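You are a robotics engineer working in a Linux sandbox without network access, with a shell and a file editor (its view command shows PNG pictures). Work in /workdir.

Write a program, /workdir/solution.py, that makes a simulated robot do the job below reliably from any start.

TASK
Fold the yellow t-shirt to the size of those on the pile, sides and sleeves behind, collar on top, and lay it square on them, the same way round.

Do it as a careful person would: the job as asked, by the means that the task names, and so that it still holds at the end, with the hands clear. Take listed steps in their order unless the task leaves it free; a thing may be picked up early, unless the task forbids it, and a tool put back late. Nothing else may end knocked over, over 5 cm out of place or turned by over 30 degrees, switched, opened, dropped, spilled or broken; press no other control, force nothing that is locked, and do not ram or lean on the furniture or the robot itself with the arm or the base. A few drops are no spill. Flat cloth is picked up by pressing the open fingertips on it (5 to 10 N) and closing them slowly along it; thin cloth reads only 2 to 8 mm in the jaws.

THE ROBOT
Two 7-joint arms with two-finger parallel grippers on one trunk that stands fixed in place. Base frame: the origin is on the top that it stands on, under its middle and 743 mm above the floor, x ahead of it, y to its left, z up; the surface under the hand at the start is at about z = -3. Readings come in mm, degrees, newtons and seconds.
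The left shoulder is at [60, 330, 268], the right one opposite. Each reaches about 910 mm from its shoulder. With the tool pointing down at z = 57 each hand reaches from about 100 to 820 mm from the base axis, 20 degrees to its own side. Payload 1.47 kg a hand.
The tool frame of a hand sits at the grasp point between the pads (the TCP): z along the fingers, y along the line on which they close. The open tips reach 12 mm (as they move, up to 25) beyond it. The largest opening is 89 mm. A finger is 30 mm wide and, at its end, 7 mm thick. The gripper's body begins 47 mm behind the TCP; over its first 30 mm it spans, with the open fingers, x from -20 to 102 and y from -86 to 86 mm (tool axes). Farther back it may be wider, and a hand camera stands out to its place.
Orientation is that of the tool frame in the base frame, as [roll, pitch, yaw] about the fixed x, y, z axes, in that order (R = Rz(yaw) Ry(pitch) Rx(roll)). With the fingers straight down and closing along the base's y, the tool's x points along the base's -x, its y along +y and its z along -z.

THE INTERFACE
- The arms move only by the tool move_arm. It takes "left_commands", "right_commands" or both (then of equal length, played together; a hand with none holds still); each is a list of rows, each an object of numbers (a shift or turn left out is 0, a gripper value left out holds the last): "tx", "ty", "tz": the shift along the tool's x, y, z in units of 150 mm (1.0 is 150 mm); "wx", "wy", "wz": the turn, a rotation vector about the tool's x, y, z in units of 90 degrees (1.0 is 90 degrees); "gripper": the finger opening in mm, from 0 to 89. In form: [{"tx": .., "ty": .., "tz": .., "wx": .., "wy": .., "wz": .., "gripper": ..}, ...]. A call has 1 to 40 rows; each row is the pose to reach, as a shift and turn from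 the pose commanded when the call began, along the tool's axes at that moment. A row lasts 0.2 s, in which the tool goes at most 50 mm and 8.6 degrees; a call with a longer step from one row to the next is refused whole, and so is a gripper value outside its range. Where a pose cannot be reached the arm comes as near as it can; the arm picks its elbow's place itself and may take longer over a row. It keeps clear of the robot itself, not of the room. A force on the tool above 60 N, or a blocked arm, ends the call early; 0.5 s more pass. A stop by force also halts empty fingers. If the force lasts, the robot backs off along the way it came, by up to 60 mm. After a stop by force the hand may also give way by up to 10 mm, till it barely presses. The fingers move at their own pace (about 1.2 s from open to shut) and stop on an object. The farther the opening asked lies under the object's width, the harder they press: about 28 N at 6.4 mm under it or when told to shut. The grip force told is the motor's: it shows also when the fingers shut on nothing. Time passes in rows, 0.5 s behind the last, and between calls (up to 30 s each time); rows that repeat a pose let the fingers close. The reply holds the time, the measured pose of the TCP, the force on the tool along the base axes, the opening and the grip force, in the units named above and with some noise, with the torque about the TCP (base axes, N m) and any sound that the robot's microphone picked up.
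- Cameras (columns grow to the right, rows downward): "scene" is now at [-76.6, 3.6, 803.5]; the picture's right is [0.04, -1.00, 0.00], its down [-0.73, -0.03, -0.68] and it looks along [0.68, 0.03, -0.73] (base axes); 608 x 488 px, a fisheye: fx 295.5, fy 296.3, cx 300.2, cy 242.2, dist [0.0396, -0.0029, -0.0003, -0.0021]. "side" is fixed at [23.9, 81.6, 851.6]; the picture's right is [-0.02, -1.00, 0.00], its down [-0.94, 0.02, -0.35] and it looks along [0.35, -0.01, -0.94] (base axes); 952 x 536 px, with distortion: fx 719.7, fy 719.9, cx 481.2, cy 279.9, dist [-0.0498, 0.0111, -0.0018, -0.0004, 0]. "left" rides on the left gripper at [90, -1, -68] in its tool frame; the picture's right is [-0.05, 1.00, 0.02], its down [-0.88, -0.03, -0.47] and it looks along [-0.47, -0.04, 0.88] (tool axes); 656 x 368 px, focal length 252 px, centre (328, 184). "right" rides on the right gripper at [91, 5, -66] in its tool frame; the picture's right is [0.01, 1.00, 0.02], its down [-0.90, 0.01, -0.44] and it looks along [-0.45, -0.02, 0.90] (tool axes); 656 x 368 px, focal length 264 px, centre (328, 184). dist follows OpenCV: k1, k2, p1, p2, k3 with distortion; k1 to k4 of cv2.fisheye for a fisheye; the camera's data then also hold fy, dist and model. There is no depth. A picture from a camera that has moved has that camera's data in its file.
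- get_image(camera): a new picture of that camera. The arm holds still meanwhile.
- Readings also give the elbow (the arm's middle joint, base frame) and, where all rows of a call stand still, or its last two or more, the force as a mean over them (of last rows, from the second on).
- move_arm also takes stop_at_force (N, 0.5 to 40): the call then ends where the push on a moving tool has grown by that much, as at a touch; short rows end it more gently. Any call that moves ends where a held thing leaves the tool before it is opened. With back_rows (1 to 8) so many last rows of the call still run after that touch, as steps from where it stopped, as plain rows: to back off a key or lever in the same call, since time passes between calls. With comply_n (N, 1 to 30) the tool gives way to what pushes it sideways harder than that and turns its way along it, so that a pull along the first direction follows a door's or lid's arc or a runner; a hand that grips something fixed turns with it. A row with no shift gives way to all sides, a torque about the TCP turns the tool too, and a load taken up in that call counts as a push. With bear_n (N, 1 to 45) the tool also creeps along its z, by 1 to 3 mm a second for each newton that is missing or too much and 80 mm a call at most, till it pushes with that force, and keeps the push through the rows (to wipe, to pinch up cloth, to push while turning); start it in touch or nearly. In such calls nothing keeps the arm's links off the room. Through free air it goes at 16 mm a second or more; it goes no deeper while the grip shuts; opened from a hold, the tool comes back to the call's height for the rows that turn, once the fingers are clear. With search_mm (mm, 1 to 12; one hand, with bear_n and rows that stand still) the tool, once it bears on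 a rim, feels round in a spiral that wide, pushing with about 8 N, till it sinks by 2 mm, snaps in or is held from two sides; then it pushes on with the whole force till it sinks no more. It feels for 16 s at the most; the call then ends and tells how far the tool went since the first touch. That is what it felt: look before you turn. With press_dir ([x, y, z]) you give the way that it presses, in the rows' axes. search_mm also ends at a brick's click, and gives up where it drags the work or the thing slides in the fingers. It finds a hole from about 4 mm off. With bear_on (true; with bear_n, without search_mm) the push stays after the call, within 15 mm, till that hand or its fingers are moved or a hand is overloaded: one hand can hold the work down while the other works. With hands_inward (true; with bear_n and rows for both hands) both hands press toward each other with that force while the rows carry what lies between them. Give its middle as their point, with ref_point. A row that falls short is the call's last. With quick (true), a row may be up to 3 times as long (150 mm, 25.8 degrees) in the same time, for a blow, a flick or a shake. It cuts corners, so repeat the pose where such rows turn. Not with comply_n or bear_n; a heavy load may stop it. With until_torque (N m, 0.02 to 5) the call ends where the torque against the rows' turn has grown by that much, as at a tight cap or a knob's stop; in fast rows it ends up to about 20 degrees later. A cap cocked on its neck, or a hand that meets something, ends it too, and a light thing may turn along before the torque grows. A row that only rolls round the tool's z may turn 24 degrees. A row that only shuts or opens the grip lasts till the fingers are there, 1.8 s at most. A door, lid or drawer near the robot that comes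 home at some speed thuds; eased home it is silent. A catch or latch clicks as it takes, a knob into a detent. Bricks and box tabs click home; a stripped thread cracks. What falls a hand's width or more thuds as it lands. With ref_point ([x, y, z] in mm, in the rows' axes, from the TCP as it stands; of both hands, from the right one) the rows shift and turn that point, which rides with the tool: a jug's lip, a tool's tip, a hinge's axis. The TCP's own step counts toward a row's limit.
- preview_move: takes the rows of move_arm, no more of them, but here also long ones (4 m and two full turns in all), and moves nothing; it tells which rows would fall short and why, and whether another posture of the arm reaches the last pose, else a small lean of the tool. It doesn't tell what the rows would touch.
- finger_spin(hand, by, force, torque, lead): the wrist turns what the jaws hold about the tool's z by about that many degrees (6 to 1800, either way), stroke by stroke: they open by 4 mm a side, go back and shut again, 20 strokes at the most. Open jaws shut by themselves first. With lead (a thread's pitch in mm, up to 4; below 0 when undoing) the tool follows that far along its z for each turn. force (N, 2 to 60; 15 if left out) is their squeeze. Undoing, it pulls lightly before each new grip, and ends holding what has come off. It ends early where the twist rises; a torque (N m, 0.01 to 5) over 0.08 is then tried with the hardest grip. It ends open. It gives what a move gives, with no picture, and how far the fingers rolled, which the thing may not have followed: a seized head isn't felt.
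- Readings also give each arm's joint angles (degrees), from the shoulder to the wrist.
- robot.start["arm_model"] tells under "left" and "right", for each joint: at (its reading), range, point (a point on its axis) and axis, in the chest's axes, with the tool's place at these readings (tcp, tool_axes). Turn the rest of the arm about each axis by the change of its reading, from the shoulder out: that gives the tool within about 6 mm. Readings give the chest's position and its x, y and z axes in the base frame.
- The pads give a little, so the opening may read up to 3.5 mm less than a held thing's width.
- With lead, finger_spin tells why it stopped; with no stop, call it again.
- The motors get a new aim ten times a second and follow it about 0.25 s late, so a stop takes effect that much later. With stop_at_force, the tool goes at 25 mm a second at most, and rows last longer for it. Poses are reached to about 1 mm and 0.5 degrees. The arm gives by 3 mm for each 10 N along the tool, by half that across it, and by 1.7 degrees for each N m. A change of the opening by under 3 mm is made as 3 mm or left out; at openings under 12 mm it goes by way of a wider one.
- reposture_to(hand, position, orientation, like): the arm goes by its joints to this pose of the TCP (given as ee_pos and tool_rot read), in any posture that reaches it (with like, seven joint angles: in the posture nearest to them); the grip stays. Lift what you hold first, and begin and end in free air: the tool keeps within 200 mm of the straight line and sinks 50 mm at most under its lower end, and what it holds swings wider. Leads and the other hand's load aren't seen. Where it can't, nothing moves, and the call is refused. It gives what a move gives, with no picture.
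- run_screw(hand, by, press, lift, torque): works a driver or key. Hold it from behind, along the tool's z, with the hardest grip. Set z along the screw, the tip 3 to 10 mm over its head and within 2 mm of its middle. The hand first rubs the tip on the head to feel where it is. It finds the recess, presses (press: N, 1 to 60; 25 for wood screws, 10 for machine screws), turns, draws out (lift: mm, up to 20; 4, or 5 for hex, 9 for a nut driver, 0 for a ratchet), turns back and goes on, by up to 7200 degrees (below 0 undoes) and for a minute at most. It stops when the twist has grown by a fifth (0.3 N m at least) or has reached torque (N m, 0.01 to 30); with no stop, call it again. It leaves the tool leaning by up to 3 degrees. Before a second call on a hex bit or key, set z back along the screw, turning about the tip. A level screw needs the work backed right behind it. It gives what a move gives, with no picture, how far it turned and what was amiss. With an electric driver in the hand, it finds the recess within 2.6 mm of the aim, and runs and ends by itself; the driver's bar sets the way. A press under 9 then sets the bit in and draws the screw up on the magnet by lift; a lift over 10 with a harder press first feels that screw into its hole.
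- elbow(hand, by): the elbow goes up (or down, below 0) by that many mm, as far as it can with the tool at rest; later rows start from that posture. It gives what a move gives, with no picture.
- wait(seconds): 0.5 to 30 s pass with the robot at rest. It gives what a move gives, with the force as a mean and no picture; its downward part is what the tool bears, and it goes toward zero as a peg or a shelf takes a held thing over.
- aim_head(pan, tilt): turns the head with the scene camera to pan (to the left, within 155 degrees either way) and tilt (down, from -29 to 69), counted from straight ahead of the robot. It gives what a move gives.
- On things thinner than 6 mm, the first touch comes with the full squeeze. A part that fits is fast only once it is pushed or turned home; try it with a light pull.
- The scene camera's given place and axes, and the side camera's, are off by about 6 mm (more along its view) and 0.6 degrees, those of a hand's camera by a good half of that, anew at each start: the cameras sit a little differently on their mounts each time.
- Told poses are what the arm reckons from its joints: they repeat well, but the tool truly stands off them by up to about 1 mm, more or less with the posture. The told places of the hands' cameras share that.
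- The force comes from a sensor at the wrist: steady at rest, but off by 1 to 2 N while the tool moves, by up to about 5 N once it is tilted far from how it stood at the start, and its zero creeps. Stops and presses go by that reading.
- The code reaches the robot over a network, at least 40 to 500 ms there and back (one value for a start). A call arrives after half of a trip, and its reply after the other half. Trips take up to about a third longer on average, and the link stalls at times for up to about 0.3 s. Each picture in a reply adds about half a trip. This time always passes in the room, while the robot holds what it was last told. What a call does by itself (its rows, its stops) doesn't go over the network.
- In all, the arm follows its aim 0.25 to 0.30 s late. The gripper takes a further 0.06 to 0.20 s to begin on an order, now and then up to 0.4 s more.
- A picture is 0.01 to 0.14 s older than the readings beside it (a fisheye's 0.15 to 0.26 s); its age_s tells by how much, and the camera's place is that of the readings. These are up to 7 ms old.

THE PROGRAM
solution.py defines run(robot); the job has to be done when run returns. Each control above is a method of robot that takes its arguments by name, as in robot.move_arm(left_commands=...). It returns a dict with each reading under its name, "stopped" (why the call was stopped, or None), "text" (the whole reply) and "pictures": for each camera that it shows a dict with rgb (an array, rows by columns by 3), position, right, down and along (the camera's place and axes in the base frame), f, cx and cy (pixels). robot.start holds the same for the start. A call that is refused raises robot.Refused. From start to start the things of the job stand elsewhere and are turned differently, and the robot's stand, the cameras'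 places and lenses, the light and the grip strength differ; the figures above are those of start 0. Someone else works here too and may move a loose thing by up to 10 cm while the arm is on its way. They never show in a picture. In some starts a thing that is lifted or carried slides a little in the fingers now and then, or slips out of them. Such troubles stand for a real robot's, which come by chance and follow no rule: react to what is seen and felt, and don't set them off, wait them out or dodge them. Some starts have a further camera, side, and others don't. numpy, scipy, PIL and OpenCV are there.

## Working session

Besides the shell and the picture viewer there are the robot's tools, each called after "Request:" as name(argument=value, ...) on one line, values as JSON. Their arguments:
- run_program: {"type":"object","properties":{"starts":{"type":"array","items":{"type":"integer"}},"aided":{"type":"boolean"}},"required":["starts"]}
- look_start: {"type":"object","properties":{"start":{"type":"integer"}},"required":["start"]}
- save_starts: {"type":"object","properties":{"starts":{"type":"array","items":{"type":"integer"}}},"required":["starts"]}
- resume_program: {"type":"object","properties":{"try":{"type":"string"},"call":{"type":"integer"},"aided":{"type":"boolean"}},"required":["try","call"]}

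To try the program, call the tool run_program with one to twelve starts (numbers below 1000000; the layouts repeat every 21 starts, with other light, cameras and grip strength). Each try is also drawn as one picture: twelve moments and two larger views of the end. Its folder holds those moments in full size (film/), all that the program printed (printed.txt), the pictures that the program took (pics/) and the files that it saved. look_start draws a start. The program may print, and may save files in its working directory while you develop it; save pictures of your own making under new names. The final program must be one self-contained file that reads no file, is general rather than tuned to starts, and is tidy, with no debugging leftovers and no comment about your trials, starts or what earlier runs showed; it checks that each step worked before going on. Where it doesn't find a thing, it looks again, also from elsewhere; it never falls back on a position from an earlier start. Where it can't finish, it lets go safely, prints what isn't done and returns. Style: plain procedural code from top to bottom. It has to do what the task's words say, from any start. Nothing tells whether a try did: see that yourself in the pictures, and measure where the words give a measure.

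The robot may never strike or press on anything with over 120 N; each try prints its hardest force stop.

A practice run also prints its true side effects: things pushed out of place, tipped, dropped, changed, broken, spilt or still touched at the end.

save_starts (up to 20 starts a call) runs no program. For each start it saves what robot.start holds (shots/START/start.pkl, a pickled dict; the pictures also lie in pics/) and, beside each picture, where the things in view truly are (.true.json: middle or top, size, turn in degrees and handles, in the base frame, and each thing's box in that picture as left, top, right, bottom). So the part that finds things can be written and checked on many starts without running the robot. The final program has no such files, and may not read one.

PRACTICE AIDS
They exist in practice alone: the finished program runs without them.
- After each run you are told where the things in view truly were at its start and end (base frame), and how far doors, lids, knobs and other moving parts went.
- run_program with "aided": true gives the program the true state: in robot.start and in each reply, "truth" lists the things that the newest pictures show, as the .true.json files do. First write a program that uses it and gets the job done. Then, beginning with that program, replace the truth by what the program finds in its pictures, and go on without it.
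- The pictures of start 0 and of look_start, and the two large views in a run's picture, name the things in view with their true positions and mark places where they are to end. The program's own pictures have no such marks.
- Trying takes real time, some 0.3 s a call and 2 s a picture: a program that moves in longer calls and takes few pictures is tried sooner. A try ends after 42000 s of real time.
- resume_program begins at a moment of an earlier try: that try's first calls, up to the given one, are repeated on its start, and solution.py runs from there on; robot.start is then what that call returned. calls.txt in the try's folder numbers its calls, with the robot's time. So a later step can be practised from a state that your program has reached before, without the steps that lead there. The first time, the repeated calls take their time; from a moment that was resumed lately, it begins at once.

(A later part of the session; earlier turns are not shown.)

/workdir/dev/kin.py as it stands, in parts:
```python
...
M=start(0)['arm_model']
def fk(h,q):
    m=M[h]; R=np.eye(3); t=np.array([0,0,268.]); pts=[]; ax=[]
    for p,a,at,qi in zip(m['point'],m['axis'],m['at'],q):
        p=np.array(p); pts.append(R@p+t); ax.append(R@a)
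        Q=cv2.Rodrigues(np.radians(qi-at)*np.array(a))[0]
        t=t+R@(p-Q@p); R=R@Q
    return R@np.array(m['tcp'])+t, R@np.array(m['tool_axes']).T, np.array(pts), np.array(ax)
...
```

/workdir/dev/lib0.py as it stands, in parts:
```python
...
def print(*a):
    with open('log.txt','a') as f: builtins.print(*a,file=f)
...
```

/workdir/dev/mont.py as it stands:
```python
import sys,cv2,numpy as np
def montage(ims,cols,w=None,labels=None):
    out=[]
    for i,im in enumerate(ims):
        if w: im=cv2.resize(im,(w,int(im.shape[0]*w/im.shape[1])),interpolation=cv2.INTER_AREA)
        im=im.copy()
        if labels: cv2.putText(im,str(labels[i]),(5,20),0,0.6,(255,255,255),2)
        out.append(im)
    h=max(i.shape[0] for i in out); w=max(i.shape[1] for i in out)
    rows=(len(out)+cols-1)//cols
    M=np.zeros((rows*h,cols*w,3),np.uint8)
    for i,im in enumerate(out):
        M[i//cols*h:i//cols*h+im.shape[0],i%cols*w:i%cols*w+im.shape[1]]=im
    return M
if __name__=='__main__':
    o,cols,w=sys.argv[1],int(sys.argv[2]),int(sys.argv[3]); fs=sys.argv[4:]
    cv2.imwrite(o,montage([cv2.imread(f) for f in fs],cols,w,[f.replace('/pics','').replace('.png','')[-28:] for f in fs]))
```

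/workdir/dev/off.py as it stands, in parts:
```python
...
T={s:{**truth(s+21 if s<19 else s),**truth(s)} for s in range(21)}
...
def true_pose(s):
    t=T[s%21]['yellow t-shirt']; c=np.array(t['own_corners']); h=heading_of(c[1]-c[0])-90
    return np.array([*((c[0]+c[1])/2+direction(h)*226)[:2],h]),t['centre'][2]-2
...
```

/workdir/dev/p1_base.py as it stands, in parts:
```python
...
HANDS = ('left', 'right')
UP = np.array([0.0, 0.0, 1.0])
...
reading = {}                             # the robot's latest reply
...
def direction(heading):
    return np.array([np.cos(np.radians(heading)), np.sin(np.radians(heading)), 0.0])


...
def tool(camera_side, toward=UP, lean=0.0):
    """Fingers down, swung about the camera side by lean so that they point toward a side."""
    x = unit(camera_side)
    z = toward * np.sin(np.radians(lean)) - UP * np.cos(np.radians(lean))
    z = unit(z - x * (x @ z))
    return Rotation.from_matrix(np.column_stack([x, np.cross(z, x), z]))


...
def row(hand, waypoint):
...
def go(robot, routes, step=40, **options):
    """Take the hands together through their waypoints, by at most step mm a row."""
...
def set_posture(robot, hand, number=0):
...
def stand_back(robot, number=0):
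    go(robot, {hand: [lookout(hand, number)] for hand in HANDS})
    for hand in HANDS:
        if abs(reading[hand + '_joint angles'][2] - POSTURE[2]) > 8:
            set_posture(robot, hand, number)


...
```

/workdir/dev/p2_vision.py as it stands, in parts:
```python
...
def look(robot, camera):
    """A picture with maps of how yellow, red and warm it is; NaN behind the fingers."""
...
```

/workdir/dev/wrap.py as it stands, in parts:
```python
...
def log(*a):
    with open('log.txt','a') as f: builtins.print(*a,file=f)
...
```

```bash
cd /workdir/dev; cat p3_steps.py wrap.py tw.py
```

```text
def make_room(robot, hand):
    go(robot, {hand: [(np.array([450, 1.3 * SHOULDER[hand][1], 270]), tool(direction(0)), None)]})


def feel_height(robot, hand, spot, start):
    """The height of the surface at a spot, by a light touch from the height start."""
    above = (spot + UP * start, tool(where(hand)[1].apply([1, 0, 0]) * [1, 1, 0]), 30)
    if not go(robot, {hand: [above]}):
        raise Retry('the hand cannot get there')
    go(robot, {hand: [(spot - UP * 30, above[1], None)]}, step=10, stop_at_force=3)
    touched, height = reading['stopped'], where(hand)[0][2]
    go(robot, {hand: [above]})
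    if not touched:
        raise Retry('nothing was felt under the fingers')
    return height


# ---------------------------------------------------------------- the pile

PILE_SIZE = np.array([220.0, 175.0])     # a first guess, which the fit stretches


def fit_pile(view, pose, z):
    """The top shirt of the pile, whichever way round it lies: pose, size, offsets."""
    shape = packet_outline(*PILE_SIZE)
    _, pose = search(cloth_map([view], 'red', z), shape, pose[2] + np.arange(-90, 90, 5))
    fits = [fit([view], 'red', border(shape), pose + [0, 0, turn], z, 5) for turn in (0, 180)]
    pose, stretch, offsets = min(fits, key=lambda found: np.abs(np.nan_to_num(found[2], nan=4)).mean())
    return pose, stretch * PILE_SIZE, offsets


def measure_pile(robot, views, top=None):
    area, pose = search(cloth_map(views, 'red', 30), packet_outline(*PILE_SIZE), range(0, 180, 6))
    if area < 0.25 * PILE_SIZE.prod():
        raise Retry('the pile is not in sight')
    hand = nearer_hand(pose)[0]
    view = look_down(robot, hand, pose, 40)
    if top is None:
        middle = placed([0, 0], fit_pile(view, pose, 30)[0])
        top = feel_height(robot, hand, middle + 55 * unit(middle - SHOULDER[hand]), 110)
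    pose, size, offsets = fit_pile(view, pose, top - 8)
    if agreement(offsets) < 0.7 or top < 10:
        raise Retry('the outline of the pile is not clear')
    return {'pose': pose, 'size': size, 'top': top}


# --------------------------------------------------------------- the shirt

FLAT, ONE_SIDE, STRIP, PACKET = range(4)
STAGES = ('still spread out', 'folded on one side only', 'not folded in half', 'folded but not on the pile')
GAP = 10                                 # from the cloth's edge to the outer finger
SIDE_BITE, HEM_BITE, FOLD_BITE = 30, 42, 40
SIDE_LEAN, HEM_LEAN, LAY_LEAN, LIFT_LEAN = 25, 18, 45, 25
HEM_THICK = 4
WIDTHS = (-7, 14)
RUN_UP = 125
SHORT = 4
LIFT_ON = 40
SIDE_SWEEP = 18
SIDE_LAND = 10


def stage_outlines(pile):
    length, width = pile['size']
    folded = [(HEM, width / 2), (205, width / 2 + 6)]
    return [outline(OPEN_SIDE, OPEN_SIDE), outline(folded, OPEN_SIDE), outline(folded, folded),
            packet_outline(length, width + 6)]


def find_shirt(views, pile, floor, heading):
    """How far the shirt is folded and where it lies. Once folded it keeps its heading."""
    votes = cloth_map(views, 'yellow', floor + 6)
    shapes = stage_outlines(pile)
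    headings = np.arange(0, 360, 5) if heading is None else heading + np.arange(-50, 51, 5)
    found = [search(votes, shape, headings) for shape in shapes]
    stage = int(np.argmax([area for area, _ in found]))
    points, normals = border(shapes[stage])
    if stage == ONE_SIDE:
        points, normals = points[normals[:, 1] < 0.9], normals[normals[:, 1] < 0.9]
    pose, stretch, offsets = fit(views[:2], 'yellow', (points, normals), found[stage][1],
                                 floor + (3, 3, 7, 14)[stage], 5)
    if agreement(offsets, 15) < 0.6:
        raise Retry('the shirt is not in sight, or lies in no shape that can be folded')
    return {'stage': stage, 'pose': pose, 'shape': shapes[stage], 'stretch': stretch, 'floor': floor}


def sight(robot, shirt, spots, bite, thickness=0):
    """Hover over each hand's spot on the edge: (point, inward, camera side) in the shirt's frame.

    Gives the waypoints at which the open fingers stand astride the edge, as seen from close by.
    """
    pose, opening = shirt['pose'], bite + GAP
    lean = np.degrees(np.arcsin(thickness / opening))
    aims = {hand: (placed(point * shirt['stretch'] + inward * (bite - opening / 2), pose, shirt['floor']),
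                   tool(turned(side, pose[2]), turned(inward, pose[2]), lean), opening)
            for hand, (point, inward, side) in spots.items()}
    if not go(robot, {hand: [(aim[0] + UP * (58 + 2 * thickness), *aim[1:])] for hand, aim in aims.items()}):
        raise Retry('the edge of the shirt is out of reach')
    points, normals = border(shirt['shape'])
    for hand, (point, _, _) in spots.items():
        near = np.linalg.norm(points - point, axis=1) < (110 if thickness else 65)
        seen, _, offsets = fit([look(robot, hand)], 'yellow', (points[near] * shirt['stretch'], normals[near]),
                               pose, shirt['floor'] + 3 + thickness, 2)
        if agreement(offsets, 10) < 0.6 or np.linalg.norm(seen - pose) > 25:
            raise Retry('the edge of the shirt is not where it was seen')
        aims[hand] = (aims[hand][0] + seen - pose, *aims[hand][1:])
    return aims


def true_cameras(robot, shirt):
    """Find each hand camera's error from two looks at one spot, half a turn apart."""
    spots = side_spots(shirt['pose'], 1)
    first = sight(robot, shirt, {hand: (point, inward, -side) for hand, (point, inward, side) in spots.items()}, SIDE_BITE)
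    go(robot, {hand: [(where(hand)[0], tool(direction(0)), None)] for hand in HANDS})
    second = sight(robot, shirt, spots, SIDE_BITE)
    shifts = {hand: second[hand][1].inv().apply(first[hand][0] - second[hand][0]) / 2 for hand in HANDS}
    if max(map(np.linalg.norm, shifts.values())) > 15:
        raise Retry('the shirt moved while it was measured')
    camera_shift.update(shifts)
    return shifts


def pinch(robot, shirt, spots, bite, thickness=0):
    """Take the edge: one finger presses on the cloth and stays put, the other sweeps the edge against it."""
    aims = sight(robot, shirt, spots, bite, thickness)
    go(robot, {hand: [(tips + UP * height, rotation, None) for height in (40, 9 + thickness / 2)]
               for hand, (tips, rotation, _) in aims.items()}, step=16)
    for _ in range(3):
        play(robot, {hand: [where(hand)] * (5 + thickness // 2) for hand in spots}, bear_n=7)
        if all(reading[hand + '_force'][2] > 4 for hand in spots):
            break
    opening = bite + GAP
    closing = {hand: [(where(hand)[0] + turned(inward, shirt['pose'][2]) * (opening - gap) / 2, where(hand)[1], gap)
                      for gap in [*range(opening - 4, 11, -4), 0, 0, 0]] for hand, (_, inward, _) in spots.items()}
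    if not play(robot, closing, bear_n=7):
        play(robot, {hand: [(*where(hand)[:2], 0)] for hand in spots}, bear_n=7)
    if not all(map(holding, spots)):
        raise Retry('the fingers closed beside the cloth')
    return aims


def arc(start, way, span, camera_side, lean, height, landing, count):
    """Waypoints that turn a pinched edge over and set it down span farther along way."""
    path = []
    for angle in np.linspace(0, np.pi, count + 1)[1:]:
        over = 1 - np.cos(angle)
        tips = start + way * span / 2 * over + UP * (5 + height * span / 2 * np.sin(angle) + landing * angle / np.pi)
        side = camera_side - way * (camera_side @ way) * over
        path.append((tips, tool(side, -way, np.interp(angle, (0.9, 2.8), (0, lean))), None))
    return path


def carry(robot, paths):
    """Move held cloth along paths; if that fails, lay it back the way it came."""
    if play(robot, paths) and all(map(holding, paths)):
        return
    lead = next(iter(paths))
    done = int(np.argmin([np.linalg.norm(tips - where(lead)[0]) for tips, _, _ in paths[lead]]))
    if any(map(holding, paths)):
        go(robot, {hand: [(tips + UP * (0 if holding(hand) else 40), rotation, None)
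                          for tips, rotation, _ in path[done::-1]] for hand, path in paths.items()})
    raise Retry('the cloth slipped, or the arm could not follow')


def release(robot, hands, way, opening, sweep, rise):
    """Open while moving on by sweep, so that the pinched edge falls flat and leaves the fingers."""
    moves = [(on, min(rise, 4 + on)) for on in range(0, sweep + 1, 6)]
    moves += [(sweep + on, rise + up) for on, up in ((2, 5), (5, 12), (12, 22), (20, 40), (20, 70))]
    play(robot, {hand: [(where(hand)[0] + way * on + UP * up, where(hand)[1], opening) for on, up in moves]
                 for hand in hands})


def side_spots(pose, sign):
    """Where the hands take one side: at the corner of the hem, and at the cuff."""
    corner, _, cuff_start, cuff_end, _ = np.array(OPEN_SIDE, float) * [1, sign]
    cuff = unit(cuff_end - cuff_start)
    hem_hand, cuff_hand = nearer_hand(-direction(pose[2]))
    return {hem_hand: (corner + [20, 0], np.array([0, -sign]), np.array([1, 0])),
            cuff_hand: (cuff_end - 29 * cuff, sign * np.array([cuff[1], -cuff[0]]), -cuff)}


def choose_place(views, shirt, pile):
    """A pose on the table at which the near side is in reach and the shirt touches nothing."""
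    def covered(corners, margin):
        mask = cv2.fillPoly(np.zeros(MAP.shape[:2], np.uint8),
                            [np.round((corners[:, :2] - MAP[0, 0]) / CELL)[:, ::-1].astype(np.int32)], 1)
        return cv2.distanceTransform(1 - mask, cv2.DIST_L2, 5) * CELL <= margin

    shirt_corners = placed(shirt['shape'] * shirt['stretch'], shirt['pose'])
    pile_corners = placed(packet_outline(*pile['size']), pile['pose'])
    table_end = max(shirt_corners[:, 0].max(), pile_corners[:, 0].max())
    bare = ~covered(shirt_corners, 12) & (MAP[..., 0] > 130) & (MAP[..., 0] < table_end - 20)
    taken = covered(pile_corners, 10)
    for view in views[:2]:
        warmth = sample(view, 'warm', MAP, shirt['floor'])
        warm = bare & (warmth > max(np.nanmedian(warmth[bare]) + 0.5, 0.3))
        taken |= cv2.morphologyEx(warm.astype(np.uint8), cv2.MORPH_OPEN, np.ones((2, 2))) > 0
    room = cv2.distanceTransform(1 - taken.astype(np.uint8), cv2.DIST_L2, 5) * CELL

    needs_room = np.vstack([border(shirt['shape'])[0][::3], [(HEM - 22, 0), (COLLAR + 35, 0)]])
    strip = stage_outlines(pile)[STRIP]

    def cost(pose):
        clear = []
        for share in (0.5, 0.75, 1):
            cells = (placed(needs_room, shirt['pose'] + (pose - shirt['pose']) * share)[:, :2] - MAP[0, 0]) / CELL
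            clear.append(room[tuple(np.clip(np.round(cells), 0, np.subtract(room.shape, 1)).astype(int).T)].min())
        wants = [12 - clear[0], 16 - clear[1], 25 - clear[2], 2 * (placed(strip, pose)[:, 0].max() - table_end - 5)]
        for sign in (1, -1):
            for hand, (point, _, _) in side_spots(pose, sign).items():
                radius = reach_of(hand, placed(point, pose))
                wants += [245 - radius, 3 * (225 - radius), 2 * (radius - 700)]
        change = pose - shirt['pose']
        return np.sum(np.maximum(wants, 0) ** 2) + np.sum((change / [40, 20, 2]) ** 2)

    return min((np.array([x, y, shirt['pose'][2] + turn]) for x in range(400, 451, 10)
                for y in range(-100, 101, 10) for turn in range(-24, 25, 3)), key=cost)


def fold_side(robot, shirt, pile, sign, place=None):
    """Fold a side and its sleeve onto the back, first drawing the shirt to place."""
    spots = side_spots(shirt['pose'], sign)
    pinch(robot, shirt, spots, SIDE_BITE)
    pose = shirt['pose'] if place is None else place
    crease = np.array([(HEM, pile['size'][1] / 2 + WIDTHS[0]), (205, pile['size'][1] / 2 + WIDTHS[1])]) * [1, sign]
    along = unit(crease[1] - crease[0])
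    across = sign * np.array([along[1], -along[0]])
    way = turned(across, pose[2])
    paths = {}
    for hand, (point, inward, side) in spots.items():
        tips, rotation, _ = where(hand)
        start = placed(turned(tips[:2] - shirt['pose'][:2], -shirt['pose'][2]), pose, shirt['floor'])
        side = turned(side, pose[2])
        span = 2 * (crease[0] - point - inward * SIDE_BITE) @ across
        paths[hand] = arc(start, way, span, side, SIDE_LEAN, 0.85, SIDE_LAND, 16)
        if place is not None:
            lifted, drawn = (tips + UP * 8, rotation, None), (start + UP * 10, tool(side), None)
            paths[hand] = [lifted, *line(lifted, drawn, 11), drawn, *paths[hand]]
    carry(robot, paths)
    release(robot, HANDS, way, 36, SIDE_SWEEP, 4)


def fold_in_half(robot, shirt, pile):
    """Fold the hem up to the collar, leaving the collar's half as long as the pile."""
    hand, idle = nearer_hand(direction(shirt['pose'][2]))
    along, side = np.array([1, 0]), np.array([0, 1])
    make_room(robot, idle)
    collar = sight(robot, shirt, {hand: (along * COLLAR, along, side)}, HEM_BITE, HEM_THICK)[hand][0]
    hem = pinch(robot, shirt, {hand: (along * HEM, along, side)}, HEM_BITE, HEM_THICK)[hand][0]
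    way = unit(collar - hem)
    hem_half = np.linalg.norm(collar - hem) - (pile['size'][0] - SHORT) - 11
    start = where(hand)[0] * [1, 1, 0] + UP * shirt['floor']
    carry(robot, {hand: arc(start, way, 2 * (hem_half - HEM_BITE), turned(side, heading_of(way)),
                            HEM_LEAN, 0.92, 26, 24)})
    release(robot, [hand], way, 40, 30, 4)
    return hem, collar


def lay_on_pile(robot, shirt, pile):
    """Lift the packet by its fold, hang it behind the pile and draw it forward onto it."""
    hand, idle = nearer_hand(pile['pose'])
    make_room(robot, idle)
    view = look_down(robot, hand, shirt['pose'], shirt['floor'])
    pose, stretch, offsets = fit([view], 'yellow', border(shirt['shape']), shirt['pose'], shirt['floor'] + 12, 5)
    if agreement(offsets, 15) < 0.6:
        raise Retry('the folded shirt is not where it was seen')
    shirt = dict(shirt, pose=pose, stretch=stretch)
    inward = direction(pose[2])
    side = np.array([0, 1])
    pinch(robot, shirt, {hand: (shirt['shape'][0] * [1, 0], np.array([1, 0]), side)}, FOLD_BITE, 6)

    start = where(hand)[0]
    lift = [(start + inward * on * LIFT_ON + UP * up, tool(turned(side, pose[2]), inward, lean), None)
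            for on, up, lean in ((0, 50, LIFT_LEAN), (0.5, 130, LIFT_LEAN), (1, 200, LIFT_LEAN), (1, 260, LIFT_LEAN / 2))]
    if not (go(robot, {hand: lift}, step=18) and holding(hand)):
        raise Retry('the folded shirt could not be lifted')

    way = -direction(pile['pose'][2])
    side = turned(side, heading_of(way))
    middle = placed([0, 0], pile['pose'], pile['top'])
    if not (go(robot, {hand: [(middle + UP * 250, tool(side, -way, 20), None)]}, step=25) and holding(hand)):
        raise Retry('the folded shirt could not be brought to the pile')
    end = -2 * shirt['shape'][0, 0] * stretch[0] - 22 - pile['size'][0] / 2
    for run_up, lean in ((RUN_UP, LAY_LEAN), (RUN_UP, 55), (RUN_UP - 10, 60), (RUN_UP - 25, 60)):
        drape = [(middle + way * on + UP * up, tool(side, -way, k), None) for on, up, k in (
            (-run_up + 10, 225, lean), (-run_up, 175, lean), (-70, 158, lean), (10, 112, LAY_LEAN),
            (end - 27, 57, 45), (end, 20, 45))]
        if 'every row' in robot.preview_move(**{hand + '_commands': [row(hand, point) for point in drape]})['text']:
            break
    for part in (drape[:2], drape[2:4], drape[4:]):
        if not (go(robot, {hand: part}, step=15) and holding(hand)):
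            raise Retry('the folded shirt could not be laid down')
    release(robot, [hand], way, 45, 30, 12)


def check_result(robot, pile):
    """What is amiss with the shirt on the pile, or None."""
    view = look_down(robot, nearer_hand(pile['pose'])[0], pile['pose'], pile['top'])
    pose, stretch, offsets = fit([view], 'yellow', border(packet_outline(*pile['size'])), pile['pose'], pile['top'] + 15, 5)
    return None


def let_go(robot):
    """Lower whatever is held, open the fingers and raise the hands."""
    for hand in filter(holding, HANDS):
        tips, rotation, _ = where(hand)
        go(robot, {hand: [(np.minimum(tips, [np.inf, np.inf, 70]), rotation, None)]}, stop_at_force=8)
    play(robot, {hand: [(where(hand)[0] + UP * 6, where(hand)[1], 45)] * 4 for hand in HANDS})
    go(robot, {hand: [(np.maximum(where(hand)[0], [-np.inf, -np.inf, 70]), *where(hand)[1:])] for hand in HANDS})


def run(robot):
    reading.update(robot.start)
    reading.update(robot.aim_head(pan=0, tilt=62))
    waiting = [hand for hand in HANDS if not set_posture(robot, hand)]
    if not all(set_posture(robot, hand) for hand in waiting):
        print('Not done: the arms cannot take up their working posture.')
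        return
    floor, pile, heading, failures = None, None, None, 0
    for _ in range(9):
        try:
            stand_back(robot, failures % len(LOOKOUTS))
            views = [look(robot, camera) for camera in (*HANDS, 'scene')]
            if pile is None:
                pile = measure_pile(robot, views)
            if floor is None:
                shirt = find_shirt(views, pile, 0, heading)
                floor = feel_height(robot, nearer_hand(pile['pose'])[0], placed([-170, 100], shirt['pose']), 50) - 3
            shirt = find_shirt(views, pile, floor, heading)
            heading = shirt['pose'][2]
            if shirt['stage'] == FLAT:
                if not camera_shift:
                    true_cameras(robot, shirt)
                fold_side(robot, shirt, pile, 1, choose_place(views, shirt, pile))
            elif shirt['stage'] == ONE_SIDE:
                fold_side(robot, shirt, pile, -1)
            elif shirt['stage'] == STRIP:
                fold_in_half(robot, shirt, pile)
            else:
                pile = measure_pile(robot, views, pile['top'])
                lay_on_pile(robot, shirt, pile)
                check_result(robot, pile)
                break
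            failures = 0
        except (Retry, robot.Refused) as reason:
            print(reason)
            failures += 1
            let_go(robot)
            if failures > 2:
                break
    stand_back(robot)


# ======== development wrapper ========
import builtins, time, pickle, traceback, sys
_T0=time.time(); _P=[]
def log(*a):
    with open('log.txt','a') as f: builtins.print(*a,file=f)
def _fmt(x):
    if isinstance(x,dict): return {k:_fmt(v) for k,v in x.items() if k!='shape'}
    if isinstance(x,(tuple,list)): return [_fmt(v) for v in x]
    if isinstance(x,np.ndarray) and x.size>6: return 'n%d/%d a%.2f a5=%.2f [%.0f,%.0f]'%(np.isfinite(x).sum(),x.size,agreement(x),agreement(x,5),np.nanmin(np.r_[x,0]),np.nanmax(np.r_[x,0]))
    if isinstance(x,(np.ndarray,float)): return np.round(x,3 if np.abs(x).max()<2 else 1).tolist()
    return x
def _trace(name):
    f=globals()[name]
    def g(*a,**k):
        r=f(*a,**k); log('  >',name,'in',sys._getframe(1).f_code.co_name,_fmt(r),*(['moved',_fmt(r[0]-a[3])] if name=='fit' else [])); return r
    globals()[name]=g
for _n in ('fit','measure_pile','find_shirt','choose_place','true_cameras','feel_height','fold_in_half'): _trace(_n)
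class Spy:
    def __init__(s,robot): s.r=robot; s.start=robot.start; s.Refused=robot.Refused; s.n=0; s.last=None
    def __getattr__(s,name):
        def call(**kw):
            fr=sys._getframe(1)
            while fr.f_code.co_name in('play','go','look','<listcomp>','<genexpr>','<dictcomp>'): fr=fr.f_back
            try: r=getattr(s.r,name)(**kw)
            except s.Refused as e: log('REFUSED',name,fr.f_code.co_name,e); raise
            s.n+=1
            if name=='preview_move': log(s.n,'preview',r['text'][:200]); return r
            if name=='get_image':
                c=kw['camera']; _P.append({'camera':c,'by':fr.f_code.co_name,'n':s.n,'position':np.array(r['pictures'][c]['position']),**{k:r[k] for k in r if k.startswith(c+'_')}}); pickle.dump(_P,open('pics.pkl','wb'))
                return r
            log(s.n,fr.f_code.co_name,'t=%.0f(%d)'%(r['time_s'],time.time()-_T0),' | '.join('%s %d %d %.1f F%.0f %.0f %.1f w%.1f e%d'%(h[0],*r[h+'_ee_pos'],*r[h+'_force'],r[h+'_grip_width'],r[h+'_elbow'][0]) for h in HANDS if h+'_commands' in kw or kw.get('hand')==h),'STOP '+r['stopped'][:150] if r['stopped'] else '')
            extra=[l for l in r['text'].split('\n') if not l.startswith(('time_s','left_','right_','chest','head','left joints','right joints','stopped'))]
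            if extra: log('   !!',extra)
            for t in r.get('truth',[]):
                if t['name'].startswith('yellow'):
                    m=' '.join(str(np.array(t[k]).astype(int).tolist()).replace(' ','') for k in('centre','own_corners','neck','top_z'))
                    if m!=s.last: log('    shirt',m); s.last=m
            return r
        return call
_run=run
def run(robot):
    try:
        if 'tweak' in globals(): tweak(robot)
        globals().get('experiment',_run)(Spy(robot))
    except Exception: log(traceback.format_exc()); builtins.print('CRASH',traceback.format_exc()[-300:])

_check=check_result
def check_result(robot,pile):
    r=_check(robot,pile); h=nearer_hand(pile['pose'])[0]; p,R,_=where(h)
    def stereo():
        go(robot,{h:[(p+R.apply([0,70,0]),R,None)]}); look(robot,h)
    stereo(); return r
LAY=[273,294,266,279,279,276,289,323,314,316,286,296,297,309,279,294,297,328,298,280,276],[17,-56,-44,13,-59,-64,-36,-20,-21,33,-53,-49,-25,-56,-27,-41,-78,-70,-67,-68,-1]
def layout(robot):
    c=[t for t in robot.start['truth'] if t['name'].startswith('yellow')][0]['centre']
    return int(np.argmin(np.hypot(np.subtract(LAY[0],c[0]),np.subtract(LAY[1],c[1]))))
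def tweak(robot):
    k=layout(robot)
    v=dict(LIFT_LEAN=(25,40,10)[k%3],LIFT_ON=(40,0)[k//3%2],FOLD_BITE=(40,34)[k%2])
    globals().update(v); log('tweak',k,v)
```

```bash
cd /workdir/dev; cat off.py; time python3 show.py 012
```

```text
"""offline helpers: run the program's vision on saved pictures"""
import glob,re,os,pickle
from cam import load,top,grid,truth,project
from mont import montage
for f in sorted(glob.glob('/workdir/dev/p[0-9]_*.py')): exec(compile(open(f).read(),f,'exec'))
T={s:{**truth(s+21 if s<19 else s),**truth(s)} for s in range(21)}
class Still:
    def __init__(s,r): s.r=r
    def get_image(s,camera): return s.r
def Rc(p): return Rotation.from_matrix(np.column_stack([p['right'],p['down'],p['along']]))
def view_of(f,w=89):
    p=load(f); cam=f.split('_')[-1][:-4]; r={'pictures':{cam:p}}; p['file']=f
    if cam in HANDS:
        d=os.path.dirname(os.path.dirname(f))
        if os.path.exists(d+'/pics.pkl'):
            r.update(min([q for q in pickle.load(open(d+'/pics.pkl','rb')) if q['camera']==cam],key=lambda q:np.linalg.norm(np.subtract(q['position'],p['position']))))
        else:
            q=load(sorted(glob.glob(os.path.dirname(f)+f'/*_{cam}.png'))[1]); R0=tool(direction(0)); t0=np.array([470,230 if cam=='left' else -230,290])
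            D=Rc(p)*Rc(q).inv()
            r.update({cam+'_ee_pos':p['position']+D.apply(t0-q['position']),cam+'_tool_rot':(D*R0).as_euler('xyz',degrees=True),cam+'_grip_width':w})
    return look(Still(r),cam)
def true_pose(s):
    t=T[s%21]['yellow t-shirt']; c=np.array(t['own_corners']); h=heading_of(c[1]-c[0])-90
    return np.array([*((c[0]+c[1])/2+direction(h)*226)[:2],h]),t['centre'][2]-2
def draw(v,shape,pose,z,colour='yellow'):
    im=np.ascontiguousarray(v['rgb'][...,::-1]); im[np.isnan(v['yellow'])]//=2; im[np.isnan(v['yellow']),0]+=60
    for a,b in zip(*pixels(v,placed(border(shape)[0],pose,z))):
        if abs(a)<2e3 and abs(b)<2e3: cv2.circle(im,(int(round(a)),int(round(b))),1,(255,0,255),-1)
    return im
63 fold -122 collar 122 v -103..91 size 244x194 fill 0.87 turn -11 H10/50/90/99 [24 30 38 44] sd 5.9
64 fold -105 collar 118 v -91..79 size 223x170 fill 0.92 turn -2 H10/50/90/99 [18 26 34 38] sd 5.7
65 fold -123 collar 110 v -109..91 size 233x200 fill 0.89 turn 0 H10/50/90/99 [22 28 38 42] sd 6.3
66 fold -121 collar 124 v -121..93 size 245x214 fill 0.68 turn -9 H10/50/90/99 [24 32 40 52] sd 6.6
67 fold -116 collar 106 v -100..79 size 222x179 fill 0.85 turn -3 H10/50/90/99 [24 34 46 50] sd 7.7
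68 fold -122 collar 124 v -94..94 size 246x188 fill 0.88 turn -6 H10/50/90/99 [30 36 42 46] sd 4.7
69 fold -125 collar 110 v -98..81 size 235x179 fill 0.88 turn -4 H10/50/90/99 [22 26 32 40] sd 4.4
70 fold -110 collar 117 v -91..87 size 227x178 fill 0.90 turn -2 H10/50/90/99 [28 38 52 58] sd 8.0
71 fold -121 collar 116 v -94..93 size 237x187 fill 0.91 turn -12 H10/50/90/99 [18 22 28 32] sd 4.1
72 fold -122 collar 115 v -102..83 size 237x185 fill 0.90 turn -8 H10/50/90/99 [20 24 30 34] sd 3.9
73 fold -111 collar 117 v -94..90 size 228x184 fill 0.91 turn -9 H10/50/90/99 [16 24 30 36] sd 5.3
74 fold -117 collar 135 v -101..99 size 252x200 fill 0.82 turn -10 H10/50/90/99 [32 38 46 56] sd 5.8
real	0m4.890s
user	0m4.551s
sys	0m0.280s
```

View /workdir/dev/m1.png

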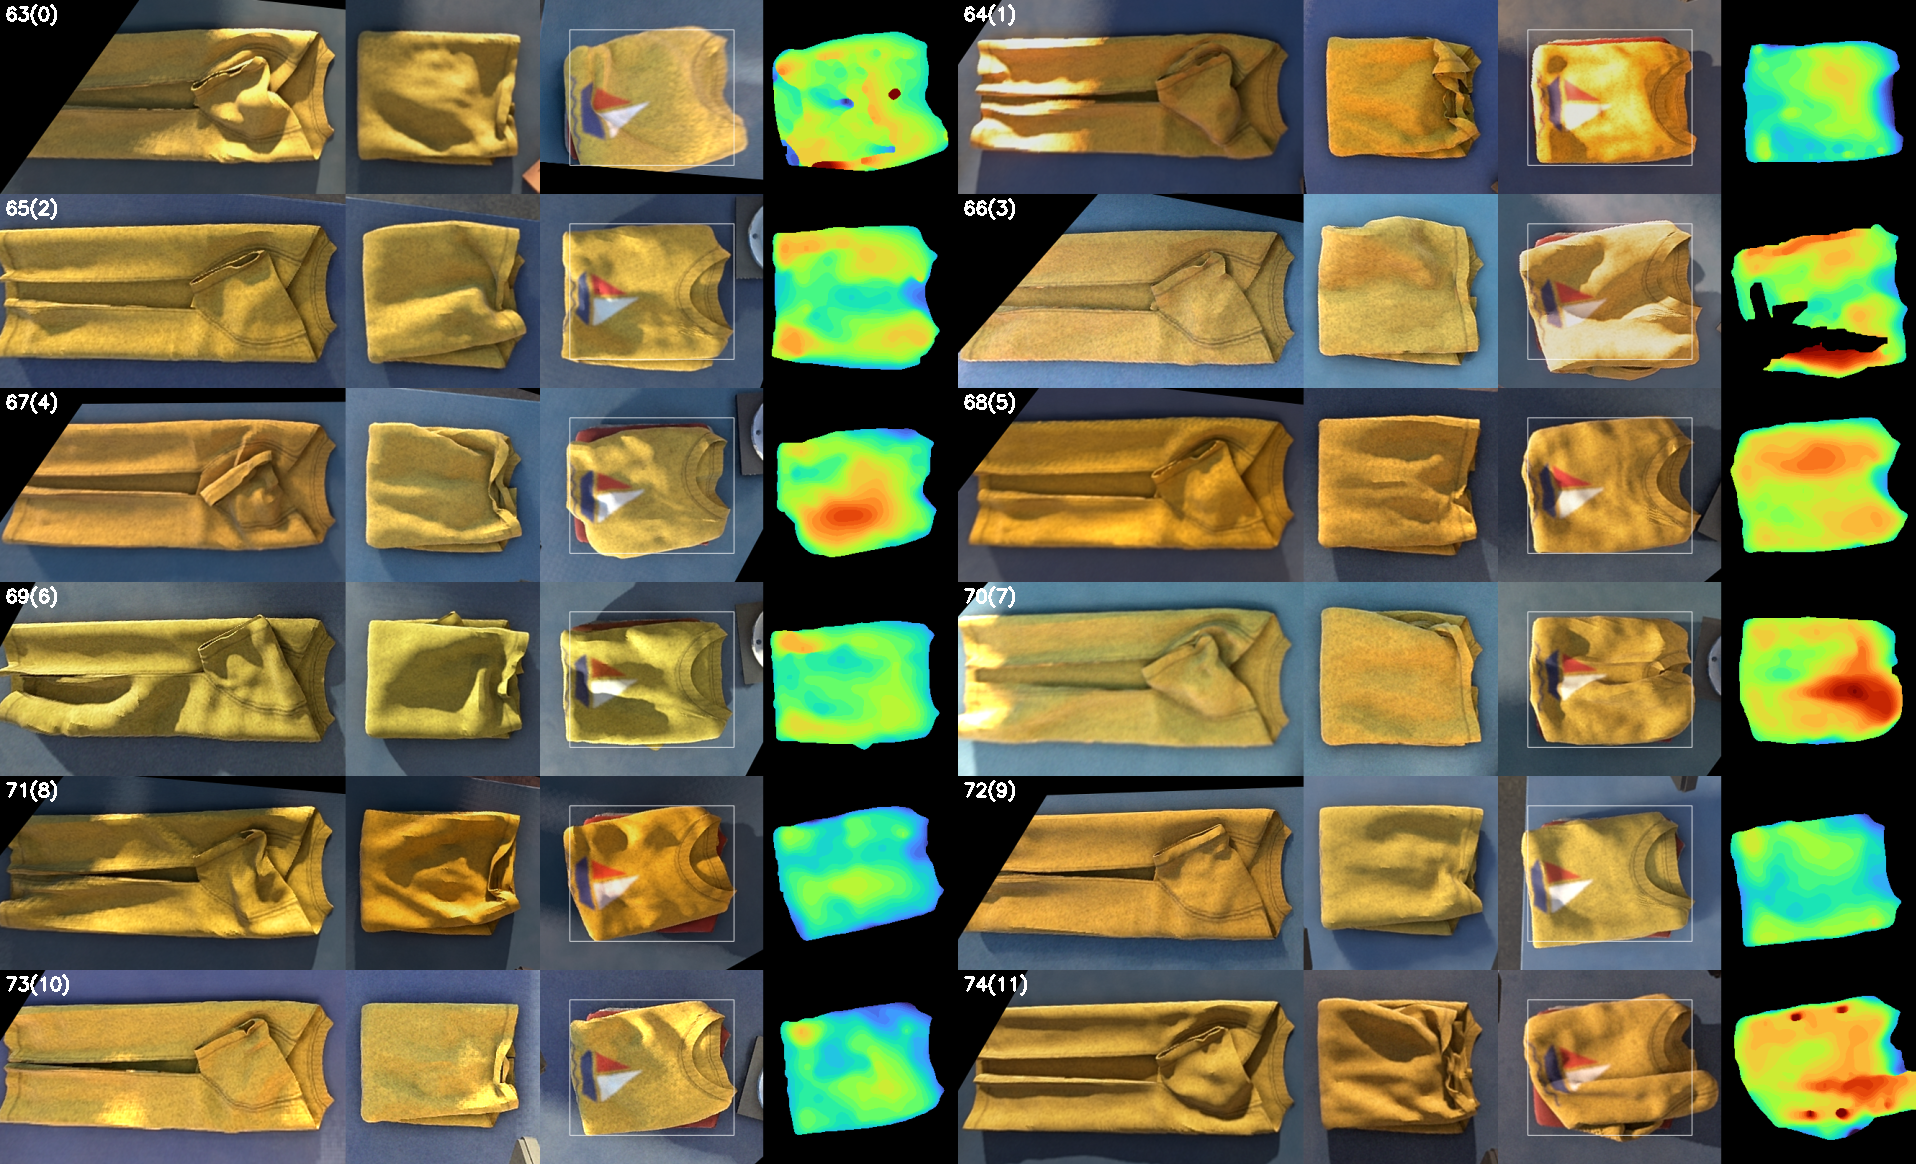

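```bash
cd /workdir/dev; wc -l e*.py lib0.py kin.py; ls ../runs | sed 's/_start/ /' | awk '{a[$1]=a[$1]" "$2} END{for(k in a) print k,a[k]}' | sort; python3 -c "
from off import *
for s in range(21):
    t=T[s]['folded red t-shirt']; p,z=true_pose(s)
    print(s,'pile',np.round(t['centre']),round(t['yaw']+90),'shirt',np.round(p),[ (k,np.round(v['centre'][:2]).astype(int).tolist()) for k,v in T[s].items() if 'shirt' not in k and 'centre' in v])
"; cat kin.py
```

```text
   44 e1.py
   38 e2.py
   36 e3.py
   20 e4.py
   22 e5.py
  138 lib0.py
   21 kin.py
  319 total
003  5
004  11 19 5 6
005  11 12 19 4 5 6
006  11 12 19 4 5 6
007  6
008  6
009  42 43 44 45 46 47 48 49 50 51 52
010  53 54 55 56 57 58 59 60 61 62
011  63 64 65 66 70 81
012  63 64 65 66 67 68 69 70 71 72 73 74
0 pile [411. 396.  28.] 193 shirt [273.  23. -83.] [('shallow box', [323, -403])]
1 pile [400. 322.  23.] 181 shirt [294. -50. -93.] [('shallow box', [294, -457])]
2 pile [276. 415.  26.] 180 shirt [264. -39. -71.] [('shallow box', [323, -478])]
3 pile [306. 454.  29.] 219 shirt [278.  19. -80.] [('shallow box', [339, -472])]
4 pile [289. 400.  23.] 176 shirt [279. -53. -87.] [('shallow box', [322, -472])]
5 pile [292. 389.  24.] 206 shirt [276. -58. -86.] [('shallow box', [321, -473])]
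6 pile [289. 369.  29.] 173 shirt [289. -31. -92.] [('shallow box', [324, -490])]
7 pile [267. 391.  30.] 190 shirt [322. -14. -87.] [('shallow box', [351, -418])]
8 pile [354. 407.  29.] 191 shirt [312. -15. -80.] [('shallow box', [291, -496])]
9 pile [417. 418.  31.] 188 shirt [316.  39. -89.] [('shallow box', [343, -441])]
10 pile [283. 357.  24.] 195 shirt [286. -47. -93.] [('shallow box', [297, -446])]
11 pile [364. 346.  27.] 200 shirt [296. -43. -86.] [('shallow box', [273, -520])]
12 pile [353. 407.  25.] 180 shirt [296. -19. -82.] [('shallow box', [287, -521])]
13 pile [302. 391.  24.] 186 shirt [309. -51. -88.] [('shallow box', [287, -497])]
14 pile [385. 376.  24.] 177 shirt [279. -21. -87.] [('shallow box', [309, -480])]
15 pile [310. 405.  28.] 191 shirt [292. -35. -73.] [('shallow box', [351, -393])]
16 pile [303. 389.  28.] 210 shirt [296. -71. -90.] [('shallow box', [293, -497])]
17 pile [366. 409.  25.] 215 shirt [328. -64. -92.] [('shallow box', [361, -454])]
18 pile [436. 327.  25.] 154 shirt [299. -61. -98.] [('shallow box', [222, -563])]
19 pile [416. 399.  28.] 205 shirt [280. -62. -82.] [('shallow box', [330, -453])]
20 pile [304. 371.  29.] 153 shirt [276.   5. -89.] [('shallow box', [304, -511])]
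import numpy as np, cv2
from scipy.spatial.transform import Rotation as Rot
from cam import start
M=start(0)['arm_model']
def fk(h,q):
    m=M[h]; R=np.eye(3); t=np.array([0,0,268.]); pts=[]; ax=[]
    for p,a,at,qi in zip(m['point'],m['axis'],m['at'],q):
        p=np.array(p); pts.append(R@p+t); ax.append(R@a)
        Q=cv2.Rodrigues(np.radians(qi-at)*np.array(a))[0]
        t=t+R@(p-Q@p); R=R@Q
    return R@np.array(m['tcp'])+t, R@np.array(m['tool_axes']).T, np.array(pts), np.array(ax)
def ik(h,q,p,R,w=np.ones(7),it=30):
    q=np.array(q,float); rg=np.array(M[h]['range']); R=R.as_matrix()
    for i in range(it):
        t,Q,pts,ax=fk(h,q)
        e=np.r_[(p-t)/1000,cv2.Rodrigues(R@Q.T)[0].ravel()*.3]
        if np.abs(e).max()<2e-4: break
        J=np.vstack([np.cross(ax,t-pts).T/1000,ax.T*.3])*w
        d=w*(J.T@np.linalg.solve(J@J.T+1e-4*np.eye(6),e)); d*=min(1,.3/np.abs(d).max())
        q=np.clip(q+np.degrees(d),rg[:,0],rg[:,1])
    return q,np.linalg.norm(e)*1000,pts
```

```bash
cd /workdir/dev; for f in e1 e2 e3 e4 e5; do echo == $f; grep -n "^def \|^#" $f.py | head -20; done; ls ../runs/012_start70 ../runs/012_start70/film
```

```text
== e1
1:def run(robot):
== e2
1:def run(robot):
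== e3
1:def run(robot):
4:def run2(robot):
== e4
1:def run2(robot):
== e5
1:def over(p,psi,k=18):
4:def run2(robot):
../runs/012_start70:
calls.txt
film
film.png
log.txt
pics
pics.pkl
printed.txt
solution.py

../runs/012_start70/film:
00_0s.png
01_11s.png
02_22s.png
03_38s.png
04_56s.png
05_65s.png
06_85s.png
07_95s.png
08_112s.png
09_128s.png
10_154s.png
11_169s.png
```

```bash
cd /workdir/dev; python3 -c "
from kin import *
for h in M:
    print(h,M[h]['range']); 
t,R,pts,ax=fk('right',[0]*7); print(np.round(t),np.round(pts),np.round(ax,1))
import cv2,glob
f=sorted(glob.glob('../runs/012_start70/film/*.png')); ims=[cv2.imread(f[i]) for i in (5,9,10)]; print(ims[0].shape); cv2.imwrite('m2.png',cv2.resize(np.hstack(ims),(1800,int(600*ims[0].shape[0]/ims[0].shape[1]))))
"; grep -v "^  >" ../runs/012_start70/log.txt | tail -42 | cut -c1-200
```

```text
left [[-175.0, 175.0], [-116.0, 118.0], [-175.0, 175.0], [-3.0, 181.0], [-175.0, 175.0], [-95.0, 178.0], [-175.0, 175.0]]
right [[-175.0, 175.0], [-116.0, 118.0], [-175.0, 175.0], [-3.0, 181.0], [-175.0, 175.0], [-95.0, 178.0], [-175.0, 175.0]]
[ -41. -330. 1150.] [[  60. -330.  268.]
 [  60. -330.  268.]
 [  60. -330.  561.]
 [ 113. -330.  561.]
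 [  35. -330.  904.]
 [  35. -330.  904.]
 [ -41. -330. 1001.]] [[ 0.  0.  1.]
 [ 0.  1.  0.]
 [-0. -0.  1.]
 [ 0.  1. -0.]
 [-0.  0.  1.]
 [ 0.  1. -0.]
 [-0.  0.  1.]]
(400, 640, 3)
46 stand_back t=85(392) l 500 230 289.6 F-0 0 0.1 w60.0 e86 | r 500 -229 289.6 F0 0 -0.1 w59.5 e84 
47 set_posture t=87(393) r 500 -229 290.2 F0 0 0.0 w59.5 e84 
51 make_room t=89(396) l 449 428 294.7 F-0 0 0.1 w60.0 e30 
52 sight t=91(397) r 438 -259 89.4 F0 -0 0.1 w51.6 e102 
54 sight t=95(399) r 410 188 88.8 F0 -0 0.0 w51.6 e216 
56 pinch t=96(403) r 405 183 35.0 F0 0 0.2 w51.6 e223 
57 pinch t=98(422) r 405 184 23.5 F-1 -1 6.8 w52.4 e224 
    shirt [427,-33,7] [[394,189,9],[430,190,13],[412,-154,12],[492,-140,24]] [429,-232,1] 29
58 pinch t=102(469) r 408 159 27.2 F1 2 6.1 w6.0 e222 
    shirt [427,-32,7] [[398,160,31],[430,167,18],[412,-153,12],[491,-138,23]] [429,-231,1] 31
59 carry t=107(551) r 428 -204 49.1 F-0 0 0.4 w5.2 e135 
    shirt [432,-121,14] [[419,-206,52],[484,-191,12],[411,-154,10],[491,-140,17]] [429,-231,1] 54
60 release t=110(576) r 431 -253 123.3 F0 0 0.1 w40.4 e75 
    shirt [433,-122,13] [[418,-241,1],[484,-191,14],[412,-153,11],[492,-139,17]] [429,-231,1] 46
61 stand_back t=112(577) l 500 229 289.5 F-1 0 -0.1 w60.0 e84 | r 500 -229 290.7 F0 -0 0.0 w60.4 e85 
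66 look_down t=118(583) l 327 383 306.6 F-0 -0 -0.2 w88.8 e-5 
68 make_room t=120(584) r 450 -429 293.3 F0 0 0.1 w60.4 e33 
70 look_down t=126(588) l 376 -134 266.4 F-0 -0 0.4 w88.8 e122 
72 sight t=128(590) l 427 -30 93.3 F-1 -0 -0.2 w43.9 e188 
74 pinch t=129(599) l 422 -34 35.2 F-0 -0 0.1 w44.4 e218 
    shirt [432,-122,12] [[418,-241,2],[484,-191,14],[412,-153,11],[492,-139,17]] [429,-230,1] 46
75 pinch t=132(631) l 424 -36 26.2 F-3 2 6.7 w44.9 e224 
    shirt [432,-122,12] [[418,-240,2],[484,-191,14],[412,-153,11],[492,-139,17]] [429,-230,1] 47
76 pinch t=134(689) l 427 -58 28.9 F-1 2 7.0 w5.5 e229 
    shirt [433,-125,12] [[418,-239,3],[484,-192,14],[413,-154,11],[492,-141,17]] [429,-230,1] 46
77 lay_on_pile t=139(770) l 427 -94 284.6 F-0 -0 -0.5 w4.8 e165 
    shirt [430,-102,179] [[402,-121,70],[470,-108,94],[407,-112,141],[483,-99,145]] [434,-117,77] 284
78 lay_on_pile t=144(842) l 271 392 313.7 F-1 -0 -0.6 w4.3 e-42 
    shirt [261,393,203] [[276,373,93],[278,437,93],[267,373,161],[249,446,166]] [237,409,107] 313
79 preview every row is in reach
80 lay_on_pile t=148(907) l 158 370 233.1 F-0 -0 -0.8 w4.3 e-71 
    shirt [148,371,129] [[162,354,42],[181,415,42],[160,351,87],[136,425,92]] [140,394,37] 234
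81 lay_on_pile t=151(956) l 291 395 169.7 F-1 -0 -0.5 w4.3 e107 
    shirt [222,386,88] [[161,352,43],[181,416,42],[179,358,66],[196,431,58]] [145,398,29] 170
82 lay_on_pile t=154(1003) l 368 408 77.8 F-1 -0 -0.3 w4.3 e238 
    shirt [268,391,60] [[180,348,49],[182,421,43],[224,360,64],[220,433,57]] [174,398,62] 94
83 release t=157(1022) l 418 417 160.4 F-1 -0 -0.5 w44.4 e241 
    shirt [267,391,59] [[179,348,49],[181,421,42],[223,359,64],[219,433,56]] [173,397,59] 93
85 look_down t=160(1025) l 323 373 308.5 F-1 -0 -0.3 w88.8 e4 
87 stereo t=161(1026) l 357 434 308.6 F-1 -0 -0.1 w88.8 e25 
89 stand_back t=166(1029) l 500 229 288.3 F-0 0 0.0 w60.0 e127 | r 499 -229 290.7 F0 -0 0.1 w60.4 e83 
90 set_posture t=169(1031) l 500 229 290.5 F-1 0 0.3 w60.0 e84 
```

View /workdir/dev/m2.png

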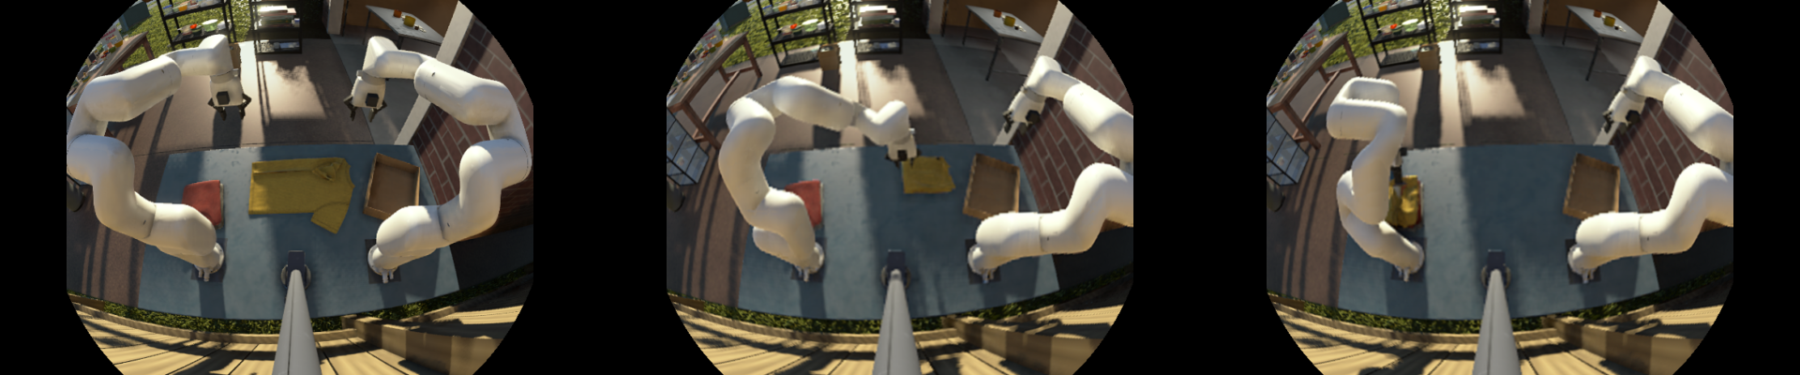

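```bash
cd /workdir/dev; cat > e6.py <<'E'
def experiment(robot):
    reading.update(robot.start)
    reading.update(robot.aim_head(pan=0, tilt=62))
    waiting = [hand for hand in HANDS if not set_posture(robot, hand)]
    for hand in waiting: set_posture(robot, hand)
    X=direction(0); inward=direction(-90)
    def T(skew,lean): return tool(X*np.cos(np.radians(skew))+UP*np.sin(np.radians(skew)),inward,lean)
    for y in (-35,190):
      for sl,sr,ll,lr in ((0,0,7,7),(-5,5,7,7),(0,10,7,7),(-10,10,7,7),(0,15,7,7)):
        W=lambda d:{'left':(np.array([430+d/2,y,40.]),T(sl,ll),50),'right':(np.array([430-d/2,y,40.]),T(sr,lr),50)}
        ok=go(robot,{h:[w] for h,w in W(240).items()})
        ds=list(range(200,80,-5))
        r=robot.r.preview_move(**{h+'_commands':[row(h,W(d)[h]) for d in ds] for h in HANDS})
        log('PRE',y,sl,sr,ok,r['text'][:420])
    ok=go(robot,{h:[w] for h,w in W(150).items()}); look(robot,'scene'); look(robot,'right')
    stand_back(robot)
E
cat p1_base.py p2_vision.py p3_steps.py wrap.py e6.py > ../solution.py
```

```text
(no output)
```

Request:
run_program(starts=[70], aided=true)

```text
start 70: the program ran to its end; ended at 31 s after 28 calls; force stops 0; side effects: none; picture: runs/013_start70/film.png
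truly, at the start (base frame, mm): yellow t-shirt middle [323.0, -20.0, 2.0], its own corners (two of the hem, then the upper outer ends) [[145.0, 204.0, 1.0], [478.0, 219.0, 2.0], [580.0, -123.0, 2.0], [76.0, -146.0, 2.0]], the middle of its top edge [332.0, -223.0, 1.0], 100% lying open; shallow box middle [351.0, -418.0, 29.0], turned 71.0 degrees; folded red t-shirt middle [267.0, 391.0, 30.0], turned 100.0 degrees; folded grey t-shirt middle [255.0, 382.0, 9.0], turned 97.0 degrees
truly, at the end (base frame, mm): yellow t-shirt middle [323.0, -20.0, 2.0], its own corners (two of the hem, then the upper outer ends) [[145.0, 204.0, 1.0], [478.0, 219.0, 2.0], [580.0, -123.0, 2.0], [76.0, -146.0, 2.0]], the middle of its top edge [332.0, -223.0, 1.0], 100% lying open; shallow box middle [351.0, -418.0, 29.0], turned 71.0 degrees; folded red t-shirt middle [267.0, 391.0, 30.0], turned 100.0 degrees; folded grey t-shirt middle [255.0, 382.0, 9.0], turned 97.0 degrees
```

```bash
cd /workdir/runs; d=$(ls -d 013*); grep -E "PRE|!!|STOP" $d/log.txt | cut -c1-450; ls $d/pics
```

```text
PRE -35 0 0 True every row is in reach
PRE -35 -5 5 True every row is in reach
PRE -35 0 10 True every row is in reach
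PRE -35 -10 10 True every row is in reach
PRE -35 0 15 True every row is in reach
PRE 190 0 0 True every row is in reach
PRE 190 -5 5 True every row is in reach
PRE 190 0 10 True every row is in reach
PRE 190 -10 10 True every row is in reach
PRE 190 0 15 True every row is in reach
000_left.json
000_left.png
000_right.json
000_right.png
000_scene.json
000_scene.png
000_side.json
000_side.png
029_scene.json
029_scene.png
030_right.json
030_right.png
```

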